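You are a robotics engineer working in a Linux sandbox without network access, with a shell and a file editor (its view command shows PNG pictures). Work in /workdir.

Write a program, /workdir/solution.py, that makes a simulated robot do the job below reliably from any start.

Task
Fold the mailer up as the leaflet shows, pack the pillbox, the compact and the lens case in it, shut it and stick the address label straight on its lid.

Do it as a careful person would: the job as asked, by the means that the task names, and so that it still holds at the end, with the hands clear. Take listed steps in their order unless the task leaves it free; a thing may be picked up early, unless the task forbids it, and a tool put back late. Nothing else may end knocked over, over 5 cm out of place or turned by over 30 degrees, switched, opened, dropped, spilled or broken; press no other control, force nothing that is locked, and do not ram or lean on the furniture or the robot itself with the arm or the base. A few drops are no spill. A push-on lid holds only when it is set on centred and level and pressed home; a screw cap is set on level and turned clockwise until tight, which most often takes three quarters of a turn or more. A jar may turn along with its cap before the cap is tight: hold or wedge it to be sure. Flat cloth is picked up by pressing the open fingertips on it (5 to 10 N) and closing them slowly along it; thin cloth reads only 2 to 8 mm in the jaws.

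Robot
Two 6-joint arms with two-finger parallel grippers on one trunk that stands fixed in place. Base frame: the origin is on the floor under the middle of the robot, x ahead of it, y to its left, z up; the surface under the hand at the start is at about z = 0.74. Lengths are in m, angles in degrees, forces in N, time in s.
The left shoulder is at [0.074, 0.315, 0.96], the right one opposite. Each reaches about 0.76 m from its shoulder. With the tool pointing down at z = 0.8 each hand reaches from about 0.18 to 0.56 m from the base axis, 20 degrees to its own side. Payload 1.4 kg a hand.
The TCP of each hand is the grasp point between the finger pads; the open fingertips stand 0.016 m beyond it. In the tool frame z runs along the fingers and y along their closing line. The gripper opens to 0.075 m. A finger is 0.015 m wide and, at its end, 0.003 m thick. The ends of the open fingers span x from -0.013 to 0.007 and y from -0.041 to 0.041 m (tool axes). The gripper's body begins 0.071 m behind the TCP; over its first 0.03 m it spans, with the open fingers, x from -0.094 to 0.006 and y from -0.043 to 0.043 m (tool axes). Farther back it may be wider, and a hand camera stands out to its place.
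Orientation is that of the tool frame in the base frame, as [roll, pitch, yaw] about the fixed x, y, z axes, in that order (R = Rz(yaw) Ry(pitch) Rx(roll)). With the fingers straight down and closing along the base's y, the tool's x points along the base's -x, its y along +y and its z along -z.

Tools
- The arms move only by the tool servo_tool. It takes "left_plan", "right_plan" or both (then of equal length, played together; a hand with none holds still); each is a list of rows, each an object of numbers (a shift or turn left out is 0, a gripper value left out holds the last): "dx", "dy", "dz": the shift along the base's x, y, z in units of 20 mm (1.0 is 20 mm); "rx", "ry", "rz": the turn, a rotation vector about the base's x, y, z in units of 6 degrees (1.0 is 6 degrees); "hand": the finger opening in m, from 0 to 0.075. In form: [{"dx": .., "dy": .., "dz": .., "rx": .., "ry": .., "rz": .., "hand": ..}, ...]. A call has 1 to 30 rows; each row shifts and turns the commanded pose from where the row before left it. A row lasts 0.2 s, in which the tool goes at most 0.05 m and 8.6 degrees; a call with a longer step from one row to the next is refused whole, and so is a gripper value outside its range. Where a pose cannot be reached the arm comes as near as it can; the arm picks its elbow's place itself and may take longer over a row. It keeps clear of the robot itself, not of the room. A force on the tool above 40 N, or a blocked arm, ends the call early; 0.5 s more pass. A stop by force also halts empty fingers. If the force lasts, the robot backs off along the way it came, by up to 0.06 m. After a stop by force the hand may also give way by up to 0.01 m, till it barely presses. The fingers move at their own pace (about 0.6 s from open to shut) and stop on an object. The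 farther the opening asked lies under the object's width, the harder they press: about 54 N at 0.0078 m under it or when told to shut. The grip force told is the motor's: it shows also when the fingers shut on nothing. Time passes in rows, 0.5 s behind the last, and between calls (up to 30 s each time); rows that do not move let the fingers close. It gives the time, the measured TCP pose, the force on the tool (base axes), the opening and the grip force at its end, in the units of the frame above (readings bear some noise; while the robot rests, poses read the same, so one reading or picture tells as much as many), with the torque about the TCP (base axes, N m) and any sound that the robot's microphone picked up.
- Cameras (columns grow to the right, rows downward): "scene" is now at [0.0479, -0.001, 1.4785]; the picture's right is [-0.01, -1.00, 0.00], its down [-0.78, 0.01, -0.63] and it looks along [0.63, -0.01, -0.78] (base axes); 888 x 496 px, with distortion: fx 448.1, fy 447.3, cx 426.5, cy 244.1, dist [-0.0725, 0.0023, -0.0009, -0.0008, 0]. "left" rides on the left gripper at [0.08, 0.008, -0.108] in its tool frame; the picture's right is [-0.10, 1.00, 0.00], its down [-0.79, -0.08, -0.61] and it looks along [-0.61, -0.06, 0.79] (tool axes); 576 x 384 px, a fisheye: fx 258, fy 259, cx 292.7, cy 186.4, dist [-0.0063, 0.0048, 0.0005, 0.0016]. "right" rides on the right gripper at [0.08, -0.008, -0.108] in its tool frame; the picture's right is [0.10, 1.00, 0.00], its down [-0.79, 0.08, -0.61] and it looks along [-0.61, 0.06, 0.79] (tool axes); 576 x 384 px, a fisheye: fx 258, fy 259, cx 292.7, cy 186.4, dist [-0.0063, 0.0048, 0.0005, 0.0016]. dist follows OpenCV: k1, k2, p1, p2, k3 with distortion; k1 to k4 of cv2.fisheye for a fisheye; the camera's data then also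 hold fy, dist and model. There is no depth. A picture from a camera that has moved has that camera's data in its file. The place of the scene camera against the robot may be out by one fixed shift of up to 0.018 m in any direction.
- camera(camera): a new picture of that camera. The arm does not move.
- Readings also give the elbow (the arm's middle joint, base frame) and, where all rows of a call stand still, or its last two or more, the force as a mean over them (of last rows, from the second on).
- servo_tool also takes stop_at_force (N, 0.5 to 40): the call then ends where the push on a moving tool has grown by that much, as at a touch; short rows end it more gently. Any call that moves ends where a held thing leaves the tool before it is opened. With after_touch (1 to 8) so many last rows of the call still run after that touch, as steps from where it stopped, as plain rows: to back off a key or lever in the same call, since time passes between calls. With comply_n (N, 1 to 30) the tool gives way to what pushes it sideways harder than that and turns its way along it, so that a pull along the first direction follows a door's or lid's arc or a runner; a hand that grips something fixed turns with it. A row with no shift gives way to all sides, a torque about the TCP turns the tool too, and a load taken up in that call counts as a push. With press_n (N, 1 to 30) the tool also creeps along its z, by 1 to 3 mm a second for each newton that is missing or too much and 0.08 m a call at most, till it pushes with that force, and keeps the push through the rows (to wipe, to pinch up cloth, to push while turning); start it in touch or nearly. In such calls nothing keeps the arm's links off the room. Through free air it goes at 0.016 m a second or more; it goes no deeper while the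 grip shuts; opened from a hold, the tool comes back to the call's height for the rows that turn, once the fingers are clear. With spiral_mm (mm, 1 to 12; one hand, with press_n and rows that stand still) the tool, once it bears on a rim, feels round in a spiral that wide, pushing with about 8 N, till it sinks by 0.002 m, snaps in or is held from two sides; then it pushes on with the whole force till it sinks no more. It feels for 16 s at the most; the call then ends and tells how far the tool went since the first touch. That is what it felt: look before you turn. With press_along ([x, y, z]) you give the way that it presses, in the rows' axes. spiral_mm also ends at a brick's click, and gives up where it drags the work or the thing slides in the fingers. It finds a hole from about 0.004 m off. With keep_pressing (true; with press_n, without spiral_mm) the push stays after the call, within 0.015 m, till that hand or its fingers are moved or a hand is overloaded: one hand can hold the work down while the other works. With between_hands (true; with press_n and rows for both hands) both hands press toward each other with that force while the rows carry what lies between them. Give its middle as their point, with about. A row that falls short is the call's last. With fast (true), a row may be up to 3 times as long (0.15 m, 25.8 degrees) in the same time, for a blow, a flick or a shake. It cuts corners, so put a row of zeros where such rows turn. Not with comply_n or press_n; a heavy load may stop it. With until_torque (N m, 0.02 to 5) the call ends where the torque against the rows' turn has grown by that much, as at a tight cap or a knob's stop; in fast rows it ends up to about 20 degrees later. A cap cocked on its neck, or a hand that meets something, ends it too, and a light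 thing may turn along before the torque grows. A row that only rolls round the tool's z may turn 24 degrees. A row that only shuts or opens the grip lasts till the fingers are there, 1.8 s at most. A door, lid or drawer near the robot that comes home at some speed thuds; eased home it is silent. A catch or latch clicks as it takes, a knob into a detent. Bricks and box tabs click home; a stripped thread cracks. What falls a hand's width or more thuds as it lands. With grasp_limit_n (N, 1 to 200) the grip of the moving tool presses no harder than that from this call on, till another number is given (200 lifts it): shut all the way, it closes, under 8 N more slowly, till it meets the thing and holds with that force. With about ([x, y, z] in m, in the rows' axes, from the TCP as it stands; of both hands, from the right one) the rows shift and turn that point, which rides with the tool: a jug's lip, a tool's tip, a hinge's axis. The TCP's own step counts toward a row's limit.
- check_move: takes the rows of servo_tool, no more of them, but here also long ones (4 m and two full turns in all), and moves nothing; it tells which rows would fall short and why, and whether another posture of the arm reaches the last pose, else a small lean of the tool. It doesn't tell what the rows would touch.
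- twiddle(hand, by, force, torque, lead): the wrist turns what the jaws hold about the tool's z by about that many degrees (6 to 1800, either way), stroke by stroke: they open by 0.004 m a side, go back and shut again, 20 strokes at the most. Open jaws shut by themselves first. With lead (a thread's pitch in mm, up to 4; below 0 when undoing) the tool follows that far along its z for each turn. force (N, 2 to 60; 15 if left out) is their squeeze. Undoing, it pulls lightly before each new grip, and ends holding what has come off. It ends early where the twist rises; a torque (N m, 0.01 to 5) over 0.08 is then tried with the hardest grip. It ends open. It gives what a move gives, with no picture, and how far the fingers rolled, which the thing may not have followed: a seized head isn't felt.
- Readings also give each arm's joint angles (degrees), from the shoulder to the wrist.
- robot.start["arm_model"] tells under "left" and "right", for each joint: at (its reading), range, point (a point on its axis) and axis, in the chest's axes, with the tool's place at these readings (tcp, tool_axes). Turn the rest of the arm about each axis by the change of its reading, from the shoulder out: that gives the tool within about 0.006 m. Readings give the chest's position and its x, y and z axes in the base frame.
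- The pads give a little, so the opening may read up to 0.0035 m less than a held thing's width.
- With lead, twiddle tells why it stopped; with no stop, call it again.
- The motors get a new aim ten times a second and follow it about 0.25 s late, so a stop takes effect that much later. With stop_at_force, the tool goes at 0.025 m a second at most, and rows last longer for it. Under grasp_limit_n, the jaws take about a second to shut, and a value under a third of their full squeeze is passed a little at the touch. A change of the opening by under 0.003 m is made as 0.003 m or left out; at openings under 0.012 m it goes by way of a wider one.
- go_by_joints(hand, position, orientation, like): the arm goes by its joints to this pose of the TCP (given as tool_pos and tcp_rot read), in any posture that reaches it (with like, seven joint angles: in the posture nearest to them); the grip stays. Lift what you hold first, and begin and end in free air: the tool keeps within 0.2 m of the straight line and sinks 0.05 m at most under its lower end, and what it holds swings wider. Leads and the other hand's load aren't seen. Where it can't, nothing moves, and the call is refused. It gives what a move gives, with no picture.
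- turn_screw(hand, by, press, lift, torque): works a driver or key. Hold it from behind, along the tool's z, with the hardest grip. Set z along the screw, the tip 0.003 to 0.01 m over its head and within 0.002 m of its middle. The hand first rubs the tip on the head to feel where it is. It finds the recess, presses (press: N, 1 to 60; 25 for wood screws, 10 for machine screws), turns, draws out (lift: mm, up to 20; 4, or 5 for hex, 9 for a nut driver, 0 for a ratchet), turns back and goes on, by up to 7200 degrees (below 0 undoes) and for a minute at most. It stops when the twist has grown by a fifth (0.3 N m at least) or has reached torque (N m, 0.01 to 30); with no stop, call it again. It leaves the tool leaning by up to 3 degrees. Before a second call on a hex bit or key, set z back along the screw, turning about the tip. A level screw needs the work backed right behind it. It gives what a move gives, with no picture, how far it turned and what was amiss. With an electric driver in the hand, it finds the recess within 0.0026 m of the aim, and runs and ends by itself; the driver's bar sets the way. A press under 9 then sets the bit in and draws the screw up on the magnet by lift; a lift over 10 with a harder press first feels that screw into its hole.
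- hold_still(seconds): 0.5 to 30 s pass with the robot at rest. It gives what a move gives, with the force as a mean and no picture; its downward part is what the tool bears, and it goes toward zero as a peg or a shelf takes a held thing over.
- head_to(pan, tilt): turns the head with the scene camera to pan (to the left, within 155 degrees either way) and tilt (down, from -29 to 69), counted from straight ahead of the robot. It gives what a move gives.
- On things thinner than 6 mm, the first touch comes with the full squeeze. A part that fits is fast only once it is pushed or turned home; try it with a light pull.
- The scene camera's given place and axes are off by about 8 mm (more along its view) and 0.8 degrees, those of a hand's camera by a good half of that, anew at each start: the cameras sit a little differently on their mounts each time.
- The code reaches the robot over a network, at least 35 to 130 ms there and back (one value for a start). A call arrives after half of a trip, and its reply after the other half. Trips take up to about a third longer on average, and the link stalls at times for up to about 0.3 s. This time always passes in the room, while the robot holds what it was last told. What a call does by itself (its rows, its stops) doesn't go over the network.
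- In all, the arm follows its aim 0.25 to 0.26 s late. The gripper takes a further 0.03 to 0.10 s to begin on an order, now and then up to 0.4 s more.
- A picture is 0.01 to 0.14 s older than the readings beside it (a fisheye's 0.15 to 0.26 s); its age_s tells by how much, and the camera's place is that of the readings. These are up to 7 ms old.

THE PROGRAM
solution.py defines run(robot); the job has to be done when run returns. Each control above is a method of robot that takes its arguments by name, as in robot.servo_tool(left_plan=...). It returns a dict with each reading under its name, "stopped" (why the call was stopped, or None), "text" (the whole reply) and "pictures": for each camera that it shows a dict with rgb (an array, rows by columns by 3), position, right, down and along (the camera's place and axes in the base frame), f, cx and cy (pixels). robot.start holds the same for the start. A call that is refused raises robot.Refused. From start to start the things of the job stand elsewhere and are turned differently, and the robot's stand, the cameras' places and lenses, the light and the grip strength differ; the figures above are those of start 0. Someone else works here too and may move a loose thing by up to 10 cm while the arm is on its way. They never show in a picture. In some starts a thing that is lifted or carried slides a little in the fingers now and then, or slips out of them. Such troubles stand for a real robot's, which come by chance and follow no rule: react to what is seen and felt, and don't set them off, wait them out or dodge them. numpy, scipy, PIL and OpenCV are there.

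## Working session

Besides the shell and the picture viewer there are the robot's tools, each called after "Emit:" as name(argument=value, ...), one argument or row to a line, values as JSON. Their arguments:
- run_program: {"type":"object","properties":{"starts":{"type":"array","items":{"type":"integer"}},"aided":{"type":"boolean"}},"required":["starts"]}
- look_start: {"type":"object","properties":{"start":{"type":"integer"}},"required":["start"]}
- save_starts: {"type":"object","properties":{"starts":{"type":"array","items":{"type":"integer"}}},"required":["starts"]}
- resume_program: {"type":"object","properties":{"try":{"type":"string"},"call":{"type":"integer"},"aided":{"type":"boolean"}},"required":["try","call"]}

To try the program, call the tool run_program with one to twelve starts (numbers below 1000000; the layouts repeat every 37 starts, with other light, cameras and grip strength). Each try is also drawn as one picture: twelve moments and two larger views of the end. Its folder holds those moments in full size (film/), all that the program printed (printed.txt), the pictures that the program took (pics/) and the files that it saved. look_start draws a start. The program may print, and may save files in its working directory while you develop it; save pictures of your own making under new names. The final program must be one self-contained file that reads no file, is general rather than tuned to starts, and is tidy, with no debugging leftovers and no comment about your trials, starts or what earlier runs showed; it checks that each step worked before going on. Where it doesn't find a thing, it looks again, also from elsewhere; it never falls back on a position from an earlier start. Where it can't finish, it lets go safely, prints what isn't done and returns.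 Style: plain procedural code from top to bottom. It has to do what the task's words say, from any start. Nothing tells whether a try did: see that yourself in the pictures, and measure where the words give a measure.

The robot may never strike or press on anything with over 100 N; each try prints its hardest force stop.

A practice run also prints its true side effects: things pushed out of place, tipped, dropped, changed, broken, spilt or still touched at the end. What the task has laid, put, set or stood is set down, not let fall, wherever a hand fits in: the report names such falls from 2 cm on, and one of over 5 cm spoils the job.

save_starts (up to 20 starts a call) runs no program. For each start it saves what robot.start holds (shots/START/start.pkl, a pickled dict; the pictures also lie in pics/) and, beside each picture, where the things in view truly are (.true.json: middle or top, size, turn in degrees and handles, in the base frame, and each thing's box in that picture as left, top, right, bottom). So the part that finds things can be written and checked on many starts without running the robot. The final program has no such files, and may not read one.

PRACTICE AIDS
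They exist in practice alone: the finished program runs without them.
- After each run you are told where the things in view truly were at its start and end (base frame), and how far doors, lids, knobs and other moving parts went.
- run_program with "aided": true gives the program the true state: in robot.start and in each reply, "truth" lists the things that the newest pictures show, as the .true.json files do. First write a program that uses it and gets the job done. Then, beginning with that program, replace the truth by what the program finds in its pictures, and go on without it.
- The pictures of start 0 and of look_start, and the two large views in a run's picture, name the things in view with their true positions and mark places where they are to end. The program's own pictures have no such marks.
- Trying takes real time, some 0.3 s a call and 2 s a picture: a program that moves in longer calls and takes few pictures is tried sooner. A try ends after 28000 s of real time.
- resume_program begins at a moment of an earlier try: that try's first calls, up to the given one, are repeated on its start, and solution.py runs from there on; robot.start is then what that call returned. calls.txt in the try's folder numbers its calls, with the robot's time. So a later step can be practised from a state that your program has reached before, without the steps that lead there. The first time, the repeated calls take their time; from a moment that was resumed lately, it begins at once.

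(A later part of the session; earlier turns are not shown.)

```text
truly, at the end (base frame, m): mailer middle [0.427, -0.007, 0.741], turned -88.0 degrees; pillbox middle [0.461, -0.012, 0.752], turned 86.0 degrees; lens case middle [0.411, -0.039, 0.751], turned -89.0 degrees; address label middle [0.43, -0.026, 0.805], turned -89.0 degrees; label feeder middle [0.583, -0.352, 0.777], turned -78.0 degrees; lost property board middle [0.579, 0.405, 0.745], turned 117.0 degrees; mailer right wall top middle [0.429, -0.092, 0.805], turned to 86.2 degrees (shut 90.0, open 0.0); mailer left wall top middle [0.424, 0.078, 0.805], turned to 86.7 degrees (shut 90.0, open 0.0); mailer right outer wall middle [0.429, -0.096, 0.773], turned to 89.6 degrees (shut 90.0, open 0.0); mailer left outer wall middle [0.424, 0.081, 0.773], turned to 89.6 degrees (shut 90.0, open 0.0); mailer right inner wall middle [0.429, -0.089, 0.774], turned to 93.2 degrees (shut 90.0, open 0.0); mailer right lid wing middle [0.43, -0.083, 0.78], turned to 93.4 degrees (shut 90.0, open 0.0); mailer left inner wall middle [0.424, 0.074, 0.774], turned to 92.6 degrees (shut 90.0, open 0.0); mailer left lid wing middle [0.425, 0.069, 0.78], turned to 92.0 degrees (shut 90.0, open 0.0)
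truly, parts that move: mailer right inner wall turns from 90 (shut) to 0 (open) degrees: 0 at the start, -0.1 to 135.2 on the way, 93.2 at the end; mailer right wall top turns from 90 (shut) to 0 (open) degrees: 0 at the start, -0.1 to 88.3 on the way, 86.2 at the end; mailer right front ear turns from 90 (shut) to 0 (open) degrees: -0 at the start, -77 to 167.3 on the way, 89.5 at the end; mailer right outer wall turns from 90 (shut) to 0 (open) degrees: -0 at the start, -2.3 to 90.4 on the way, 89.6 at the end; mailer right back ear turns from 90 (shut) to 0 (open) degrees: 0 at the start, 0 to 161.1 on the way, 89.5 at the end; mailer left front ear turns from 90 (shut) to 0 (open) degrees: -0 at the start, -77 to 168.9 on the way, 89.5 at the end; mailer front wall turns from 90 (shut) to 0 (open) degrees: 0 at the start, -40.3 to 160.7 on the way, 89.4 at the end; mailer left outer wall turns from 90 (shut) to 0 (open) degrees: -0 at the start, -2.3 to 90.5 on the way, 89.6 at the end
The mailer is packed, shut and labelled.

start 1112: the program ran to its end; ended at 1412 s after 815 calls; force stops 0; side effects: none; picture: runs/109_start1112/film.png
truly, at the start (base frame, m): mailer middle [0.443, 0.011, 0.741], turned -142.0 degrees; pillbox middle [0.622, 0.494, 0.759], turned 12.0 degrees; mailer inside top [0.445, 0.008, 0.743], turned -142.0 degrees; compact middle [0.638, 0.416, 0.758], turned 12.0 degrees; lens case middle [0.654, 0.338, 0.758], turned 12.0 degrees; address label middle [0.476, -0.362, 0.815], turned -75.0 degrees; mailer right wall top middle [0.321, -0.084, 0.741], turned to 0.0 degrees (shut 90.0, open 0.0); mailer right outer wall middle [0.349, -0.063, 0.741], turned to -0.0 degrees (shut 90.0, open 0.0); mailer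 right inner wall middle [0.294, -0.105, 0.741], turned to 0.0 degrees (shut 90.0, open 0.0); mailer right front ear middle [0.303, 0.012, 0.741], turned to -0.0 degrees (shut 90.0, open 0.0); mailer right back ear middle [0.41, -0.125, 0.741], turned to 0.0 degrees (shut 90.0, open 0.0); mailer front wall middle [0.389, 0.08, 0.741], turned to 0.0 degrees (shut 90.0, open 0.0); mailer back wall middle [0.497, -0.058, 0.741], turned to -0.0 degrees (shut 90.0, open 0.0); mailer right lid wing middle [0.472, -0.188, 0.741], turned to 0.0 degrees (shut 90.0, open 0.0); mailer lid middle [0.551, -0.126, 0.741], turned to -0.0 degrees (shut 90.0, open 0.0); mailer left outer wall middle [0.537, 0.086, 0.741], turned to -0.0 degrees (shut 90.0, open 0.0)
truly, at the end (base frame, m): lens case middle [0.413, -0.031, 0.751], turned -86.0 degrees; address label middle [0.433, -0.017, 0.805], turned -88.0 degrees; label feeder middle [0.513, -0.351, 0.777], turned -75.0 degrees; mailer left wall top middle [0.423, 0.088, 0.805], turned to 87.1 degrees (shut 90.0, open 0.0); mailer right wall top middle [0.431, -0.083, 0.805], turned to 87.5 degrees (shut 90.0, open 0.0); mailer left outer wall middle [0.422, 0.091, 0.773], turned to 89.6 degrees (shut 90.0, open 0.0); mailer left inner wall middle [0.423, 0.084, 0.774], turned to 92.2 degrees (shut 90.0, open 0.0); mailer right outer wall middle [0.431, -0.086, 0.773], turned to 89.6 degrees (shut 90.0, open 0.0); mailer right inner wall middle [0.431, -0.079, 0.774], turned to 91.9 degrees (shut 90.0, open 0.0)
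truly, parts that move: mailer right wall top turns from 90 (shut) to 0 (open) degrees: 0 at the start, -0.1 to 90 on the way, 87.5 at the end; mailer right outer wall turns from 90 (shut) to 0 (open) degrees: -0 at the start, -1.6 to 90.4 on the way, 89.6 at the end; mailer right inner wall turns from 90 (shut) to 0 (open) degrees: 0 at the start, -0.2 to 124.3 on the way, 91.9 at the end; mailer right front ear turns from 90 (shut) to 0 (open) degrees: -0 at the start, -27.9 to 166.3 on the way, 89.5 at the end; mailer right back ear turns from 90 (shut) to 0 (open) degrees: 0 at the start, -0.1 to 162.4 on the way, 89.5 at the end; mailer front wall turns from 90 (shut) to 0 (open) degrees: 0 at the start, -39.3 to 147.1 on the way, 89.4 at the end; mailer back wall turns from 90 (shut) to 0 (open) degrees: -0 at the start, -0.2 to 115.2 on the way, 90.9 at the end; mailer right lid wing turns from 90 (shut) to 0 (open) degrees: 0 at the start, 0 to 166.5 on the way, 93.3 at the end
The mailer is packed, shut and labelled.

start 1122: the program ran to its end; ended at 1495 s after 860 calls; force stops 0; side effects: none; picture: runs/109_start1122/film.png
truly, at the start (base frame, m): mailer middle [0.417, -0.044, 0.741], turned -30.0 degrees; pillbox middle [0.483, 0.462, 0.759], turned 7.0 degrees; mailer inside top [0.419, -0.04, 0.743], turned -30.0 degrees; compact middle [0.493, 0.383, 0.758], turned 7.0 degrees; lens case middle [0.503, 0.304, 0.758], turned 7.0 degrees; address label middle [0.471, -0.375, 0.815], turned -93.0 degrees; mailer left front ear middle [0.279, -0.064, 0.741], turned to -0.0 degrees (shut 90.0, open 0.0); mailer front wall middle [0.374, -0.12, 0.741], turned to 0.0 degrees (shut 90.0, open 0.0); mailer left outer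 wall middle [0.313, 0.016, 0.741], turned to -0.0 degrees (shut 90.0, open 0.0); mailer left wall top middle [0.283, 0.033, 0.741], turned to -0.0 degrees (shut 90.0, open 0.0); mailer left inner wall middle [0.254, 0.051, 0.741], turned to -0.0 degrees (shut 90.0, open 0.0); mailer right front ear middle [0.469, -0.174, 0.741], turned to -0.0 degrees (shut 90.0, open 0.0); mailer left back ear middle [0.365, 0.086, 0.741], turned to 0.0 degrees (shut 90.0, open 0.0); mailer back wall middle [0.461, 0.032, 0.741], turned to -0.0 degrees (shut 90.0, open 0.0); mailer right outer wall middle [0.521, -0.104, 0.741], turned to -0.0 degrees (shut 90.0, open 0.0); mailer right wall top middle [0.552, -0.121, 0.741], turned to 0.0 degrees (shut 90.0, open 0.0)
truly, at the end (base frame, m): mailer middle [0.427, -0.013, 0.741], turned -88.0 degrees; lens case middle [0.413, -0.043, 0.751], turned -88.0 degrees; address label middle [0.429, -0.031, 0.804], turned -89.0 degrees; label feeder middle [0.509, -0.377, 0.777], turned -93.0 degrees; lost property board middle [0.495, 0.384, 0.745], turned 7.0 degrees; mailer right wall top middle [0.431, -0.098, 0.805], turned to 86.4 degrees (shut 90.0, open 0.0); mailer right outer wall middle [0.431, -0.101, 0.773], turned to 89.6 degrees (shut 90.0, open 0.0); mailer right inner wall middle [0.431, -0.094, 0.774], turned to 92.9 degrees (shut 90.0, open 0.0); mailer right back ear middle [0.462, -0.096, 0.771], turned to 89.5 degrees (shut 90.0, open 0.0); mailer left wall top middle [0.424, 0.073, 0.805], turned to 86.7 degrees (shut 90.0, open 0.0)
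truly, parts that move: mailer left front ear turns from 90 (shut) to 0 (open) degrees: -0 at the start, -75.4 to 163.4 on the way, 89.5 at the end; mailer front wall turns from 90 (shut) to 0 (open) degrees: 0 at the start, -40.9 to 160.2 on the way, 89.4 at the end; mailer left outer wall turns from 90 (shut) to 0 (open) degrees: -0 at the start, -1.9 to 90.5 on the way, 89.6 at the end; mailer left wall top turns from 90 (shut) to 0 (open) degrees: -0 at the start, -0.1 to 87.8 on the way, 86.7 at the end; mailer left inner wall turns from 90 (shut) to 0 (open) degrees: -0 at the start, -0.1 to 134 on the way, 92.6 at the end; mailer right front ear turns from 90 (shut) to 0 (open) degrees: -0 at the start, -75.4 to 172 on the way, 89.5 at the end; mailer left back ear turns from 90 (shut) to 0 (open) degrees: 0 at the start, -0.1 to 159 on the way, 90 at the end; mailer back wall turns from 90 (shut) to 0 (open) degrees: -0 at the start, -0.2 to 114.1 on the way, 90.9 at the end
The mailer is packed, shut and labelled.

start 1125: the program ran to its end; ended at 995 s after 583 calls; force stops 0; side effects: none; picture: runs/109_start1125/film.png
truly, at the start (base frame, m): mailer middle [0.401, -0.04, 0.741], turned -101.0 degrees; pillbox middle [0.597, 0.447, 0.759], turned -23.0 degrees; mailer inside top [0.405, -0.041, 0.743], turned -101.0 degrees; compact middle [0.566, 0.374, 0.758], turned -23.0 degrees; lens case middle [0.534, 0.3, 0.758], turned -23.0 degrees; address label middle [0.457, -0.383, 0.815], turned -121.0 degrees; label feeder middle [0.489, -0.403, 0.777], turned -121.0 degrees; mailer right inner wall middle [0.365, -0.226, 0.741], turned to 0.0 degrees (shut 90.0, open 0.0); mailer right wall top middle [0.371, -0.192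, 0.741], turned to 0.0 degrees (shut 90.0, open 0.0); mailer right outer wall middle [0.378, -0.158, 0.741], turned to -0.0 degrees (shut 90.0, open 0.0); mailer right front ear middle [0.295, -0.132, 0.741], turned to -0.0 degrees (shut 90.0, open 0.0); mailer right back ear middle [0.465, -0.164, 0.741], turned to 0.0 degrees (shut 90.0, open 0.0); mailer right lid wing middle [0.553, -0.172, 0.741], turned to 0.0 degrees (shut 90.0, open 0.0); lost property board middle [0.564, 0.369, 0.745], turned -23.0 degrees
truly, at the end (base frame, m): mailer middle [0.414, -0.009, 0.741], turned -91.0 degrees; pillbox middle [0.451, -0.013, 0.752], turned -93.0 degrees; mailer inside top [0.418, -0.009, 0.743], turned -91.0 degrees; compact middle [0.57, 0.381, 0.758], turned -25.0 degrees; lens case middle [0.534, 0.3, 0.758], turned -23.0 degrees; address label middle [0.457, -0.383, 0.815], turned -121.0 degrees; label feeder middle [0.489, -0.403, 0.777], turned -121.0 degrees; mailer right lid wing middle [0.47, -0.11, 0.86], turned to -0.5 degrees (shut 90.0, open 0.0); mailer left lid wing middle [0.473, 0.09, 0.86], turned to -0.6 degrees (shut 90.0, open 0.0); lost property board middle [0.564, 0.369, 0.745], turned -23.0 degrees; mailer right wall top middle [0.413, -0.094, 0.805], turned to 86.2 degrees (shut 90.0, open 0.0); mailer left wall top middle [0.416, 0.076, 0.805], turned to 87.1 degrees (shut 90.0, open 0.0); mailer right outer wall middle [0.413, -0.097, 0.773], turned to 89.6 degrees (shut 90.0, open 0.0); mailer left outer wall middle [0.416, 0.08, 0.773], turned to 89.6 degrees (shut 90.0, open 0.0); mailer right inner wall middle [0.413, -0.09, 0.774], turned to 93.1 degrees (shut 90.0, open 0.0); mailer left inner wall middle [0.416, 0.072, 0.774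], turned to 92.3 degrees (shut 90.0, open 0.0)
truly, parts that move: mailer right inner wall turns from 90 (shut) to 0 (open) degrees: 0 at the start, 0 to 132.6 on the way, 93.1 at the end; mailer right wall top turns from 90 (shut) to 0 (open) degrees: 0 at the start, -0.1 to 88.4 on the way, 86.2 at the end; mailer right outer wall turns from 90 (shut) to 0 (open) degrees: -0 at the start, -2.1 to 90.4 on the way, 89.6 at the end; mailer right front ear turns from 90 (shut) to 0 (open) degrees: -0 at the start, -75.7 to 168.5 on the way, 89.5 at the end; mailer right back ear turns from 90 (shut) to 0 (open) degrees: 0 at the start, 0 to 160.7 on the way, 89.5 at the end; mailer right lid wing turns from 90 (shut) to 0 (open) degrees: 0 at the start, -0.5 to 0.1 on the way, -0.5 at the end; mailer left inner wall turns from 90 (shut) to 0 (open) degrees: 0 at the start, 0 to 136.7 on the way, 92.3 at the end; mailer left front ear turns from 90 (shut) to 0 (open) degrees: -0 at the start, -75.7 to 165.3 on the way, 89.5 at the end
Stopped at packing the compact: the compact was missed.
Not done: packing the compact, packing the lens case, folding the left wing in, folding the right wing in, shutting the lid, sticking the label on.

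start 1128: the program ran to its end; ended at 1153 s after 668 calls; force stops 1, the hardest at 40 N; side effects: none; picture: runs/109_start1128/film.png
truly, at the start (base frame, m): mailer middle [0.42, 0.048, 0.741], turned -76.0 degrees; pillbox middle [0.559, 0.33, 0.759], turned -105.0 degrees; mailer inside top [0.424, 0.049, 0.743], turned -76.0 degrees; compact middle [0.482, 0.351, 0.758], turned -105.0 degrees; lens case middle [0.405, 0.372, 0.758], turned -105.0 degrees; address label middle [0.475, -0.373, 0.815], turned -87.0 degrees; label feeder middle [0.513, -0.371, 0.777], turned -87.0 degrees; lost property board middle [0.477, 0.353, 0.745], turned -105.0 degrees; mailer right inner wall middle [0.466, -0.136, 0.741], turned to 0.0 degrees (shut 90.0, open 0.0); mailer right front ear middle [0.362, -0.08, 0.741], turned to -0.0 degrees (shut 90.0, open 0.0); mailer right wall top middle [0.457, -0.103, 0.741], turned to 0.0 degrees (shut 90.0, open 0.0); mailer right outer wall middle [0.449, -0.069, 0.741], turned to -0.0 degrees (shut 90.0, open 0.0); mailer left inner wall middle [0.374, 0.231, 0.741], turned to 0.0 degrees (shut 90.0, open 0.0)
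truly, at the end (base frame, m): mailer middle [0.417, -0.007, 0.741], turned -90.0 degrees; pillbox middle [0.453, -0.009, 0.752], turned 86.0 degrees; mailer inside top [0.421, -0.007, 0.743], turned -90.0 degrees; compact middle [0.412, 0.023, 0.76], turned -90.0 degrees; lens case middle [0.411, 0.373, 0.758], turned -97.0 degrees; address label middle [0.475, -0.373, 0.815], turned -88.0 degrees; label feeder middle [0.513, -0.372, 0.777], turned -88.0 degrees; lost property board middle [0.477, 0.353, 0.745], turned -105.0 degrees; mailer right lid wing middle [0.475, -0.108, 0.86], turned to 0.3 degrees (shut 90.0, open 0.0); mailer left lid wing middle [0.477, 0.093, 0.86], turned to -0.7 degrees (shut 90.0, open 0.0); mailer right wall top middle [0.417, -0.093, 0.805], turned to 85.7 degrees (shut 90.0, open 0.0); mailer left wall top middle [0.417, 0.078, 0.805], turned to 90.1 degrees (shut 90.0, open 0.0); mailer right outer wall middle [0.417, -0.096, 0.773], turned to 89.6 degrees (shut 90.0, open 0.0); mailer right inner wall middle [0.417, -0.089, 0.774], turned to 93.7 degrees (shut 90.0, open 0.0); mailer left outer wall middle [0.417, 0.081, 0.773], turned to 89.6 degrees (shut 90.0, open 0.0); mailer left inner wall middle [0.417, 0.074, 0.774], turned to 89.3 degrees (shut 90.0, open 0.0)
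truly, parts that move: mailer right inner wall turns from 90 (shut) to 0 (open) degrees: 0 at the start, -0.2 to 130.8 on the way, 93.7 at the end; mailer right front ear turns from 90 (shut) to 0 (open) degrees: -0 at the start, -76.3 to 165.2 on the way, 89.5 at the end; mailer right wall top turns from 90 (shut) to 0 (open) degrees: 0 at the start, -0.3 to 88 on the way, 85.7 at the end; mailer right outer wall turns from 90 (shut) to 0 (open) degrees: -0 at the start, -1.8 to 90.5 on the way, 89.6 at the end; mailer left inner wall turns from 90 (shut) to 0 (open) degrees: 0 at the start, -0.1 to 136.9 on the way, 89.3 at the end; mailer left wall top turns from 90 (shut) to 0 (open) degrees: 0 at the start, -0.1 to 91.1 on the way, 90.1 at the end; mailer left outer wall turns from 90 (shut) to 0 (open) degrees: -0 at the start, -1.7 to 90.5 on the way, 89.6 at the end; mailer left front ear turns from 90 (shut) to 0 (open) degrees: -0 at the start, -76.3 to 165.5 on the way, 89.5 at the end
Stopped at packing the lens case: the lens case was missed.
Not done: packing the lens case, folding the left wing in, folding the right wing in, shutting the lid, sticking the label on.

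start 1131: the program ran to its end; ended at 1297 s after 738 calls; force stops 0; side effects: none; picture: runs/109_start1131/film.png
truly, at the start (base frame, m): mailer middle [0.372, 0.006, 0.741], turned -105.0 degrees; pillbox middle [0.612, 0.245, 0.759], turned -123.0 degrees; mailer inside top [0.375, 0.005, 0.743], turned -105.0 degrees; compact middle [0.544, 0.288, 0.758], turned -123.0 degrees; lens case middle [0.477, 0.332, 0.758], turned -123.0 degrees; address label middle [0.342, -0.439, 0.815], turned -83.0 degrees; mailer right outer wall middle [0.34, -0.11, 0.741], turned to -0.0 degrees (shut 90.0, open 0.0); mailer right wall top middle [0.331, -0.143, 0.741], turned to 0.0 degrees (shut 90.0, open 0.0); mailer right inner wall middle [0.322, -0.176, 0.741], turned to 0.0 degrees (shut 90.0, open 0.0); mailer right front ear middle [0.259, -0.077, 0.741], turned to -0.0 degrees (shut 90.0, open 0.0); mailer right back ear middle [0.426, -0.123, 0.741], turned to 0.0 degrees (shut 90.0, open 0.0); mailer front wall middle [0.287, 0.029, 0.741], turned to 0.0 degrees (shut 90.0, open 0.0); mailer back wall middle [0.457, -0.017, 0.741], turned to -0.0 degrees (shut 90.0, open 0.0); mailer right lid wing middle [0.514, -0.136, 0.741], turned to 0.0 degrees (shut 90.0, open 0.0); mailer lid middle [0.54, -0.039, 0.741], turned to -0.0 degrees (shut 90.0, open 0.0); mailer left front ear middle [0.317, 0.135, 0.741], turned to -0.0 degrees (shut 90.0, open 0.0)
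truly, at the end (base frame, m): mailer middle [0.422, -0.07, 0.741], turned -87.0 degrees; lens case middle [0.408, -0.1, 0.751], turned 93.0 degrees; address label middle [0.424, -0.084, 0.804], turned -88.0 degrees; label feeder middle [0.379, -0.434, 0.777], turned -83.0 degrees; mailer right wall top middle [0.425, -0.156, 0.805], turned to 85.8 degrees (shut 90.0, open 0.0); mailer right outer wall middle [0.426, -0.159, 0.773], turned to 89.6 degrees (shut 90.0, open 0.0); mailer right inner wall middle [0.425, -0.152, 0.774], turned to 93.5 degrees (shut 90.0, open 0.0); mailer right lid wing middle [0.426, -0.146, 0.779], turned to 92.8 degrees (shut 90.0, open 0.0); mailer lid middle [0.422, -0.07, 0.802], turned to 91.5 degrees (shut 90.0, open 0.0); mailer front wall middle [0.365, -0.073, 0.773], turned to 89.4 degrees (shut 90.0, open 0.0); lost property board middle [0.54, 0.291, 0.745], turned -123.0 degrees; mailer back wall middle [0.478, -0.068, 0.773], turned to 90.9 degrees (shut 90.0, open 0.0)
truly, parts that move: mailer right outer wall turns from 90 (shut) to 0 (open) degrees: -0 at the start, -0.8 to 90.4 on the way, 89.6 at the end; mailer right wall top turns from 90 (shut) to 0 (open) degrees: 0 at the start, -0.3 to 88.3 on the way, 85.8 at the end; mailer right inner wall turns from 90 (shut) to 0 (open) degrees: 0 at the start, 0 to 132.6 on the way, 93.5 at the end; mailer right front ear turns from 90 (shut) to 0 (open) degrees: -0 at the start, -75 to 165.2 on the way, 89.5 at the end; mailer right back ear turns from 90 (shut) to 0 (open) degrees: 0 at the start, -0.1 to 160.4 on the way, 89.5 at the end; mailer front wall turns from 90 (shut) to 0 (open) degrees: 0 at the start, -40.6 to 160.1 on the way, 89.4 at the end; mailer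 back wall turns from 90 (shut) to 0 (open) degrees: -0 at the start, -0.1 to 106.8 on the way, 90.9 at the end; mailer right lid wing turns from 90 (shut) to 0 (open) degrees: 0 at the start, 0 to 168.1 on the way, 92.8 at the end
The mailer is packed, shut and labelled.
```

```bash
cd /workdir && ls && cp dev/final_106.py solution.py && cmp dev/final_106.py solution.py && wc solution.py && diff -rq src src_106; ls runs | tail -20
```

```text
__pycache__
dev
pics
runs
shots
solution.py
src
src_080
src_083
src_086
src_091
src_098
src_104
src_105
src_106
start0
 2051 12795 91280 solution.py
Files src/motion.py and src_106/motion.py differ
Files src/pack.py and src_106/pack.py differ
107_start1118
107_start1119
107_start1120
107_start1133
107_start1146
108_start1137
108_start1140
108_start1143
109_start1112
109_start1121
109_start1122
109_start1125
109_start1128
109_start1131
109_start1154
109_start1155
109_start1174
109_start1177
109_start1180
109_start1183
```

```bash
cd /workdir && cp -r src src_109 && cp src_106/motion.py src/motion.py && cp src_106/pack.py src/pack.py && diff -rq src src_106; python3 -c "
for s in [1123,1124,1126,1127,1129,1130,1132,1149,1158,1159,1162,1165]: print(s, s%37)"; cmp dev/final_106.py solution.py && echo same
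```

```text
1123 13
1124 14
1126 16
1127 17
1129 19
1130 20
1132 22
1149 2
1158 11
1159 12
1162 15
1165 18
same
```

Emit:
run_program(
  starts=[1123,1124,1126,1127,1129,1130,1132,1149,1158,1159,1162,1165],
)

```text
start 1123: the program ran to its end; ended at 598 s after 356 calls; force stops 5, the hardest at 44 N; side effects: none; picture: runs/110_start1123/film.png
truly, at the start (base frame, m): mailer middle [0.473, 0.079, 0.741], turned -87.0 degrees; pillbox middle [0.57, 0.447, 0.759], turned -88.0 degrees; mailer inside top [0.477, 0.079, 0.743], turned -87.0 degrees; compact middle [0.49, 0.444, 0.758], turned -88.0 degrees; lens case middle [0.41, 0.44, 0.758], turned -88.0 degrees; address label middle [0.503, -0.288, 0.815], turned -89.0 degrees; mailer right front ear middle [0.393, -0.035, 0.741], turned to -0.0 degrees (shut 90.0, open 0.0); mailer front wall middle [0.385, 0.074, 0.741], turned to 0.0 degrees (shut 90.0, open 0.0); mailer right outer wall middle [0.48, -0.041, 0.741], turned to -0.0 degrees (shut 90.0, open 0.0); mailer right wall top middle [0.482, -0.075, 0.741], turned to 0.0 degrees (shut 90.0, open 0.0); mailer right inner wall middle [0.483, -0.11, 0.741], turned to 0.0 degrees (shut 90.0, open 0.0); mailer left front ear middle [0.38, 0.184, 0.741], turned to -0.0 degrees (shut 90.0, open 0.0); mailer right back ear middle [0.566, -0.026, 0.741], turned to 0.0 degrees (shut 90.0, open 0.0); mailer left outer wall middle [0.466, 0.199, 0.741], turned to -0.0 degrees (shut 90.0, open 0.0); mailer back wall middle [0.561, 0.084, 0.741], turned to -0.0 degrees (shut 90.0, open 0.0); mailer left wall top middle [0.464, 0.234, 0.741], turned to 0.0 degrees (shut 90.0, open 0.0)
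truly, at the end (base frame, m): mailer middle [0.381, 0.168, 0.741], turned 177.0 degrees; pillbox middle [0.57, 0.447, 0.759], turned -88.0 degrees; mailer inside top [0.381, 0.164, 0.743], turned 177.0 degrees; compact middle [0.49, 0.444, 0.758], turned -88.0 degrees; lens case middle [0.41, 0.44, 0.758], turned -88.0 degrees; address label middle [0.503, -0.288, 0.815], turned -89.0 degrees; mailer right front ear middle [0.276, 0.248, 0.766], turned to -0.0 degrees (shut 90.0, open 0.0); mailer front wall middle [0.385, 0.242, 0.767], turned to 55.1 degrees (shut 90.0, open 0.0); mailer tuck flap middle [0.376, 0.069, 0.936], turned to 1.5 degrees (shut 90.0, open 0.0); lost property board middle [0.485, 0.444, 0.745], turned -88.0 degrees; mailer right lid wing middle [0.276, 0.087, 0.855], turned to 1.3 degrees (shut 90.0, open 0.0); mailer right outer wall middle [0.261, 0.175, 0.741], turned to -0.5 degrees (shut 90.0, open 0.0); mailer lid middle [0.376, 0.081, 0.855], turned to 12.7 degrees (shut 90.0, open 0.0); mailer left front ear middle [0.495, 0.235, 0.766], turned to 0.5 degrees (shut 90.0, open 0.0); mailer right wall top middle [0.227, 0.177, 0.741], turned to -0.1 degrees (shut 90.0, open 0.0); label feeder middle [0.541, -0.287, 0.777], turned -89.0 degrees
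truly, parts that move: mailer right front ear turns from 90 (shut) to 0 (open) degrees: -0 at the start, -0 to -0 on the way, -0 at the end; mailer front wall turns from 90 (shut) to 0 (open) degrees: 0 at the start, -42 to 119.6 on the way, 55.1 at the end; mailer right outer wall turns from 90 (shut) to 0 (open) degrees: -0 at the start, -2.7 to 1.9 on the way, -0.5 at the end; mailer right wall top turns from 90 (shut) to 0 (open) degrees: 0 at the start, -0.1 to 0 on the way, -0.1 at the end; mailer right inner wall turns from 90 (shut) to 0 (open) degrees: 0 at the start, 0 to 0.1 on the way, 0 at the end; mailer left front ear turns from 90 (shut) to 0 (open) degrees: -0 at the start, -0 to 0.5 on the way, 0.5 at the end; mailer right back ear turns from 90 (shut) to 0 (open) degrees: 0 at the start, -0.2 to 1.1 on the way, 0.2 at the end; mailer left outer wall turns from 90 (shut) to 0 (open) degrees: -0 at the start, -2.7 to 2.4 on the way, 0.1 at the end
Stopped at raising the front wall: an arm could not get where it had to.
Not done: raising the front wall, lifting the right side, lifting the left side, folding the left ears in, folding the right ears in, locking the right side wall, locking the left side wall, packing the pillbox, packing the compact, packing the lens case, folding the left wing in, folding the right wing in, shutting the lid, sticking the label on.

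start 1124: the program ran to its end; ended at 1323 s after 717 calls; force stops 1, the hardest at 40 N; side effects: none; picture: runs/110_start1124/film.png
truly, at the start (base frame, m): mailer middle [0.374, 0.048, 0.741], turned -74.0 degrees; pillbox middle [0.591, 0.427, 0.759], turned -45.0 degrees; mailer inside top [0.377, 0.05, 0.743], turned -74.0 degrees; compact middle [0.535, 0.37, 0.758], turned -45.0 degrees; lens case middle [0.478, 0.314, 0.758], turned -45.0 degrees; address label middle [0.403, -0.327, 0.815], turned -97.0 degrees; mailer front wall middle [0.289, 0.025, 0.741], turned to 0.0 degrees (shut 90.0, open 0.0); mailer right front ear middle [0.32, -0.081, 0.741], turned to -0.0 degrees (shut 90.0, open 0.0); mailer right outer wall middle [0.406, -0.067, 0.741], turned to -0.0 degrees (shut 90.0, open 0.0); mailer right wall top middle [0.415, -0.101, 0.741], turned to 0.0 degrees (shut 90.0, open 0.0); mailer left front ear middle [0.26, 0.131, 0.741], turned to -0.0 degrees (shut 90.0, open 0.0); mailer right inner wall middle [0.425, -0.134, 0.741], turned to 0.0 degrees (shut 90.0, open 0.0); mailer left outer wall middle [0.341, 0.164, 0.741], turned to -0.0 degrees (shut 90.0, open 0.0); mailer right back ear middle [0.487, -0.034, 0.741], turned to 0.0 degrees (shut 90.0, open 0.0); mailer back wall middle [0.458, 0.072, 0.741], turned to -0.0 degrees (shut 90.0, open 0.0); mailer left wall top middle [0.332, 0.198, 0.741], turned to 0.0 degrees (shut 90.0, open 0.0)
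truly, at the end (base frame, m): lens case middle [0.398, -0.012, 0.751], turned -88.0 degrees; address label middle [0.421, 0.005, 0.806], turned -88.0 degrees; label feeder middle [0.44, -0.331, 0.777], turned -97.0 degrees; lost property board middle [0.531, 0.367, 0.745], turned -45.0 degrees; mailer left wall top middle [0.411, 0.106, 0.805], turned to 87.1 degrees (shut 90.0, open 0.0); mailer left outer wall middle [0.411, 0.109, 0.773], turned to 89.6 degrees (shut 90.0, open 0.0); mailer left inner wall middle [0.411, 0.102, 0.774], turned to 92.3 degrees (shut 90.0, open 0.0); mailer left lid wing middle [0.411, 0.096, 0.78], turned to 94.6 degrees (shut 90.0, open 0.0); mailer right wall top middle [0.414, -0.064, 0.805], turned to 85.1 degrees (shut 90.0, open 0.0)
truly, parts that move: mailer front wall turns from 90 (shut) to 0 (open) degrees: 0 at the start, -40.2 to 160.8 on the way, 89.4 at the end; mailer right front ear turns from 90 (shut) to 0 (open) degrees: -0 at the start, -77.3 to 163.7 on the way, 89.5 at the end; mailer right outer wall turns from 90 (shut) to 0 (open) degrees: -0 at the start, -1.8 to 90.4 on the way, 89.6 at the end; mailer right wall top turns from 90 (shut) to 0 (open) degrees: 0 at the start, -0.1 to 87.7 on the way, 85.1 at the end; mailer left front ear turns from 90 (shut) to 0 (open) degrees: -0 at the start, -77.3 to 164.8 on the way, 89.5 at the end; mailer right inner wall turns from 90 (shut) to 0 (open) degrees: 0 at the start, 0 to 137.1 on the way, 94.2 at the end; mailer left outer wall turns from 90 (shut) to 0 (open) degrees: -0 at the start, -1.6 to 90.5 on the way, 89.6 at the end; mailer right back ear turns from 90 (shut) to 0 (open) degrees: 0 at the start, 0 to 162.3 on the way, 89.5 at the end
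The mailer is packed, shut and labelled.

start 1126: the program ran to its end; ended at 1337 s after 702 calls; force stops 0; side effects: none; picture: runs/110_start1126/film.png
truly, at the start (base frame, m): mailer middle [0.443, -0.115, 0.741], turned -58.0 degrees; pillbox middle [0.378, 0.349, 0.759], turned 60.0 degrees; mailer inside top [0.446, -0.112, 0.743], turned -58.0 degrees; compact middle [0.447, 0.309, 0.758], turned 60.0 degrees; lens case middle [0.516, 0.269, 0.758], turned 60.0 degrees; address label middle [0.384, -0.437, 0.815], turned -117.0 degrees; mailer left front ear middle [0.311, -0.068, 0.741], turned to -0.0 degrees (shut 90.0, open 0.0); mailer front wall middle [0.368, -0.161, 0.741], turned to 0.0 degrees (shut 90.0, open 0.0); mailer left outer wall middle [0.379, -0.013, 0.741], turned to -0.0 degrees (shut 90.0, open 0.0); mailer left wall top middle [0.36, 0.017, 0.741], turned to 0.0 degrees (shut 90.0, open 0.0); mailer left inner wall middle [0.342, 0.046, 0.741], turned to 0.0 degrees (shut 90.0, open 0.0); mailer right front ear middle [0.428, -0.254, 0.741], turned to -0.0 degrees (shut 90.0, open 0.0); mailer left back ear middle [0.457, 0.025, 0.741], turned to 0.0 degrees (shut 90.0, open 0.0); mailer back wall middle [0.517, -0.068, 0.741], turned to -0.0 degrees (shut 90.0, open 0.0); mailer right outer wall middle [0.506, -0.216, 0.741], turned to -0.0 degrees (shut 90.0, open 0.0); lost property board middle [0.451, 0.306, 0.745], turned 60.0 degrees
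truly, at the end (base frame, m): lens case middle [0.402, -0.059, 0.751], turned -88.0 degrees; address label middle [0.417, -0.048, 0.804], turned -88.0 degrees; label feeder middle [0.418, -0.454, 0.777], turned -118.0 degrees; lost property board middle [0.451, 0.306, 0.745], turned 60.0 degrees; mailer right wall top middle [0.418, -0.114, 0.805], turned to 85.3 degrees (shut 90.0, open 0.0); mailer right outer wall middle [0.418, -0.118, 0.773], turned to 89.6 degrees (shut 90.0, open 0.0); mailer right inner wall middle [0.418, -0.111, 0.774], turned to 94.0 degrees (shut 90.0, open 0.0); mailer left wall top middle [0.415, 0.056, 0.805], turned to 86.8 degrees (shut 90.0, open 0.0)
truly, parts that move: mailer left front ear turns from 90 (shut) to 0 (open) degrees: -0 at the start, -32 to 162.4 on the way, 89.5 at the end; mailer front wall turns from 90 (shut) to 0 (open) degrees: 0 at the start, -40.2 to 148.1 on the way, 89.4 at the end; mailer left outer wall turns from 90 (shut) to 0 (open) degrees: -0 at the start, -2.3 to 90.5 on the way, 89.6 at the end; mailer left wall top turns from 90 (shut) to 0 (open) degrees: 0 at the start, -0.4 to 87.9 on the way, 86.8 at the end; mailer left inner wall turns from 90 (shut) to 0 (open) degrees: 0 at the start, 0 to 138.1 on the way, 92.5 at the end; mailer right front ear turns from 90 (shut) to 0 (open) degrees: -0 at the start, -32 to 168.6 on the way, 89.5 at the end; mailer left back ear turns from 90 (shut) to 0 (open) degrees: 0 at the start, -0.1 to 163.5 on the way, 90 at the end; mailer back wall turns from 90 (shut) to 0 (open) degrees: -0 at the start, -0.1 to 137.5 on the way, 90.9 at the end
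The mailer is packed, shut and labelled.

start 1127: the program ran to its end; ended at 1357 s after 729 calls; force stops 0; side effects: none; picture: runs/110_start1127/film.png
truly, at the start (base frame, m): mailer middle [0.438, 0.067, 0.741], turned -94.0 degrees; pillbox middle [0.68, 0.264, 0.759], turned -148.0 degrees; mailer inside top [0.442, 0.066, 0.743], turned -94.0 degrees; compact middle [0.638, 0.332, 0.758], turned -148.0 degrees; lens case middle [0.596, 0.4, 0.758], turned -148.0 degrees; address label middle [0.494, -0.39, 0.815], turned -67.0 degrees; mailer right front ear middle [0.343, -0.036, 0.741], turned to -0.0 degrees (shut 90.0, open 0.0); mailer front wall middle [0.351, 0.074, 0.741], turned to 0.0 degrees (shut 90.0, open 0.0); mailer right outer wall middle [0.429, -0.053, 0.741], turned to -0.0 degrees (shut 90.0, open 0.0); mailer right wall top middle [0.426, -0.088, 0.741], turned to 0.0 degrees (shut 90.0, open 0.0); mailer right inner wall middle [0.423, -0.122, 0.741], turned to 0.0 degrees (shut 90.0, open 0.0); mailer left front ear middle [0.36, 0.183, 0.741], turned to -0.0 degrees (shut 90.0, open 0.0); mailer right back ear middle [0.516, -0.05, 0.741], turned to 0.0 degrees (shut 90.0, open 0.0); mailer back wall middle [0.526, 0.06, 0.741], turned to -0.0 degrees (shut 90.0, open 0.0); mailer left outer wall middle [0.448, 0.186, 0.741], turned to -0.0 degrees (shut 90.0, open 0.0); mailer left wall top middle [0.45, 0.221, 0.741], turned to 0.0 degrees (shut 90.0, open 0.0)
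truly, at the end (base frame, m): mailer middle [0.422, -0.09, 0.741], turned -90.0 degrees; lens case middle [0.407, -0.119, 0.751], turned 91.0 degrees; address label middle [0.427, -0.103, 0.805], turned -91.0 degrees; mailer right wall top middle [0.422, -0.175, 0.805], turned to 86.3 degrees (shut 90.0, open 0.0); label feeder middle [0.529, -0.376, 0.777], turned -67.0 degrees; mailer right outer wall middle [0.422, -0.179, 0.773], turned to 89.6 degrees (shut 90.0, open 0.0); mailer right lid wing middle [0.423, -0.166, 0.78], turned to 92.0 degrees (shut 90.0, open 0.0); mailer right inner wall middle [0.422, -0.172, 0.774], turned to 93.0 degrees (shut 90.0, open 0.0); mailer lid middle [0.423, -0.09, 0.803], turned to 90.4 degrees (shut 90.0, open 0.0); mailer tuck flap middle [0.368, -0.09, 0.774], turned to 89.3 degrees (shut 90.0, open 0.0); mailer front wall middle [0.365, -0.09, 0.773], turned to 89.4 degrees (shut 90.0, open 0.0)
truly, parts that move: mailer right front ear turns from 90 (shut) to 0 (open) degrees: -0 at the start, -76.6 to 168.6 on the way, 89.5 at the end; mailer front wall turns from 90 (shut) to 0 (open) degrees: 0 at the start, -39.5 to 160.6 on the way, 89.4 at the end; mailer right outer wall turns from 90 (shut) to 0 (open) degrees: -0 at the start, -2 to 90.4 on the way, 89.6 at the end; mailer right wall top turns from 90 (shut) to 0 (open) degrees: 0 at the start, -0.1 to 88.6 on the way, 86.3 at the end; mailer right inner wall turns from 90 (shut) to 0 (open) degrees: 0 at the start, 0 to 133 on the way, 93 at the end; mailer left front ear turns from 90 (shut) to 0 (open) degrees: -0 at the start, -76.6 to 166.5 on the way, 89.8 at the end; mailer right back ear turns from 90 (shut) to 0 (open) degrees: 0 at the start, 0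 to 160 on the way, 89.5 at the end; mailer back wall turns from 90 (shut) to 0 (open) degrees: -0 at the start, -0.1 to 137.4 on the way, 90.9 at the end
The mailer is packed, shut and labelled.

start 1129: the program ran to its end; ended at 1290 s after 673 calls; force stops 0; side effects: none; picture: runs/110_start1129/film.png
truly, at the start (base frame, m): mailer middle [0.393, -0.105, 0.741], turned -106.0 degrees; pillbox middle [0.594, 0.358, 0.759], turned -45.0 degrees; mailer inside top [0.397, -0.106, 0.743], turned -106.0 degrees; compact middle [0.538, 0.301, 0.758], turned -45.0 degrees; lens case middle [0.482, 0.244, 0.758], turned -45.0 degrees; address label middle [0.367, -0.476, 0.815], turned -68.0 degrees; mailer front wall middle [0.309, -0.081, 0.741], turned to 0.0 degrees (shut 90.0, open 0.0); mailer right front ear middle [0.279, -0.187, 0.741], turned to -0.0 degrees (shut 90.0, open 0.0); mailer left front ear middle [0.34, 0.025, 0.741], turned to -0.0 degrees (shut 90.0, open 0.0); mailer right outer wall middle [0.36, -0.22, 0.741], turned to -0.0 degrees (shut 90.0, open 0.0); mailer left outer wall middle [0.426, 0.01, 0.741], turned to -0.0 degrees (shut 90.0, open 0.0); mailer back wall middle [0.478, -0.13, 0.741], turned to -0.0 degrees (shut 90.0, open 0.0); mailer right wall top middle [0.35, -0.254, 0.741], turned to 0.0 degrees (shut 90.0, open 0.0); mailer left wall top middle [0.436, 0.044, 0.741], turned to 0.0 degrees (shut 90.0, open 0.0); mailer right back ear middle [0.446, -0.235, 0.741], turned to 0.0 degrees (shut 90.0, open 0.0); mailer left back ear middle [0.507, -0.023, 0.741], turned to 0.0 degrees (shut 90.0, open 0.0)
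truly, at the end (base frame, m): mailer middle [0.417, -0.092, 0.741], turned -90.0 degrees; lens case middle [0.404, -0.123, 0.751], turned -88.0 degrees; address label middle [0.42, -0.107, 0.806], turned -91.0 degrees; label feeder middle [0.402, -0.462, 0.777], turned -68.0 degrees; mailer right wall top middle [0.418, -0.177, 0.805], turned to 89.1 degrees (shut 90.0, open 0.0); mailer right front ear middle [0.386, -0.177, 0.772], turned to 89.5 degrees (shut 90.0, open 0.0); mailer right outer wall middle [0.418, -0.18, 0.773], turned to 89.6 degrees (shut 90.0, open 0.0); mailer right lid wing middle [0.418, -0.167, 0.781], turned to 95.4 degrees (shut 90.0, open 0.0); mailer right inner wall middle [0.418, -0.173, 0.774], turned to 90.3 degrees (shut 90.0, open 0.0); lost property board middle [0.535, 0.297, 0.745], turned -45.0 degrees; mailer lid middle [0.418, -0.092, 0.804], turned to 89.4 degrees (shut 90.0, open 0.0); mailer tuck flap middle [0.364, -0.092, 0.776], turned to 90.3 degrees (shut 90.0, open 0.0); mailer front wall middle [0.361, -0.092, 0.773], turned to 89.4 degrees (shut 90.0, open 0.0); mailer back wall middle [0.473, -0.092, 0.773], turned to 90.9 degrees (shut 90.0, open 0.0)
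truly, parts that move: mailer front wall turns from 90 (shut) to 0 (open) degrees: 0 at the start, -39.5 to 160 on the way, 89.4 at the end; mailer right front ear turns from 90 (shut) to 0 (open) degrees: -0 at the start, -74.5 to 170.9 on the way, 89.5 at the end; mailer left front ear turns from 90 (shut) to 0 (open) degrees: -0 at the start, -74.5 to 163.9 on the way, 89.6 at the end; mailer right outer wall turns from 90 (shut) to 0 (open) degrees: -0 at the start, -1.6 to 90.4 on the way, 89.6 at the end; mailer left outer wall turns from 90 (shut) to 0 (open) degrees: -0 at the start, -1.7 to 90.5 on the way, 89.6 at the end; mailer back wall turns from 90 (shut) to 0 (open) degrees: -0 at the start, -0.1 to 115.5 on the way, 90.9 at the end; mailer right wall top turns from 90 (shut) to 0 (open) degrees: 0 at the start, -0.1 to 91.5 on the way, 89.1 at the end; mailer left wall top turns from 90 (shut) to 0 (open) degrees: 0 at the start, -0.3 to 88 on the way, 86.2 at the end
The mailer is packed, shut and labelled.

start 1130: the program ran to its end; ended at 1316 s after 725 calls; force stops 0; side effects: lens case was let fall 4 cm into its place; picture: runs/110_start1130/film.png
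truly, at the start (base frame, m): mailer middle [0.412, -0.087, 0.741], turned -113.0 degrees; pillbox middle [0.512, 0.292, 0.759], turned 29.0 degrees; mailer inside top [0.416, -0.089, 0.743], turned -113.0 degrees; compact middle [0.551, 0.222, 0.758], turned 29.0 degrees; lens case middle [0.59, 0.152, 0.758], turned 29.0 degrees; address label middle [0.385, -0.491, 0.815], turned -109.0 degrees; mailer right front ear middle [0.289, -0.155, 0.741], turned to -0.0 degrees (shut 90.0, open 0.0); mailer front wall middle [0.331, -0.053, 0.741], turned to 0.0 degrees (shut 90.0, open 0.0); mailer right outer wall middle [0.365, -0.198, 0.741], turned to -0.0 degrees (shut 90.0, open 0.0); mailer left front ear middle [0.375, 0.048, 0.741], turned to -0.0 degrees (shut 90.0, open 0.0); mailer right wall top middle [0.352, -0.23, 0.741], turned to 0.0 degrees (shut 90.0, open 0.0); mailer right inner wall middle [0.339, -0.261, 0.741], turned to 0.0 degrees (shut 90.0, open 0.0); mailer right back ear middle [0.449, -0.222, 0.741], turned to 0.0 degrees (shut 90.0, open 0.0); mailer back wall middle [0.493, -0.121, 0.741], turned to -0.0 degrees (shut 90.0, open 0.0); mailer left wall top middle [0.472, 0.056, 0.741], turned to 0.0 degrees (shut 90.0, open 0.0); mailer left inner wall middle [0.485, 0.087, 0.741], turned to 0.0 degrees (shut 90.0, open 0.0)
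truly, at the end (base frame, m): mailer middle [0.444, -0.059, 0.741], turned -91.0 degrees; pillbox middle [0.481, -0.061, 0.752], turned -94.0 degrees; compact middle [0.438, -0.03, 0.751], turned 42.0 degrees; lens case middle [0.432, -0.094, 0.751], turned -91.0 degrees; address label middle [0.446, -0.074, 0.804], turned -92.0 degrees; label feeder middle [0.421, -0.504, 0.777], turned -109.0 degrees; mailer right wall top middle [0.442, -0.144, 0.805], turned to 86.3 degrees (shut 90.0, open 0.0); mailer right outer wall middle [0.442, -0.148, 0.773], turned to 89.6 degrees (shut 90.0, open 0.0); mailer right inner wall middle [0.442, -0.141, 0.774], turned to 93.1 degrees (shut 90.0, open 0.0); mailer right lid wing middle [0.444, -0.134, 0.779], turned to 95.1 degrees (shut 90.0, open 0.0); mailer lid middle [0.445, -0.059, 0.802], turned to 91.5 degrees (shut 90.0, open 0.0); lost property board middle [0.554, 0.218, 0.745], turned 29.0 degrees; mailer front wall middle [0.387, -0.058, 0.773], turned to 89.4 degrees (shut 90.0, open 0.0); mailer tuck flap middle [0.391, -0.058, 0.772], turned to 88.1 degrees (shut 90.0, open 0.0)
truly, parts that move: mailer right front ear turns from 90 (shut) to 0 (open) degrees: -0 at the start, -74 to 168.9 on the way, 89.5 at the end; mailer front wall turns from 90 (shut) to 0 (open) degrees: 0 at the start, -38.7 to 159.8 on the way, 89.4 at the end; mailer right outer wall turns from 90 (shut) to 0 (open) degrees: -0 at the start, -0.7 to 90.4 on the way, 89.6 at the end; mailer left front ear turns from 90 (shut) to 0 (open) degrees: -0 at the start, -74 to 166.8 on the way, 89.5 at the end; mailer right wall top turns from 90 (shut) to 0 (open) degrees: 0 at the start, -0.1 to 89 on the way, 86.3 at the end; mailer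 right inner wall turns from 90 (shut) to 0 (open) degrees: 0 at the start, 0 to 126.5 on the way, 93.1 at the end; mailer right back ear turns from 90 (shut) to 0 (open) degrees: 0 at the start, 0 to 161.1 on the way, 89.5 at the end; mailer back wall turns from 90 (shut) to 0 (open) degrees: -0 at the start, -0.1 to 113.3 on the way, 90.9 at the end
The mailer is packed, shut and labelled.

start 1132: the program ran to its end; ended at 1312 s after 701 calls; force stops 0; side effects: none; picture: runs/110_start1132/film.png
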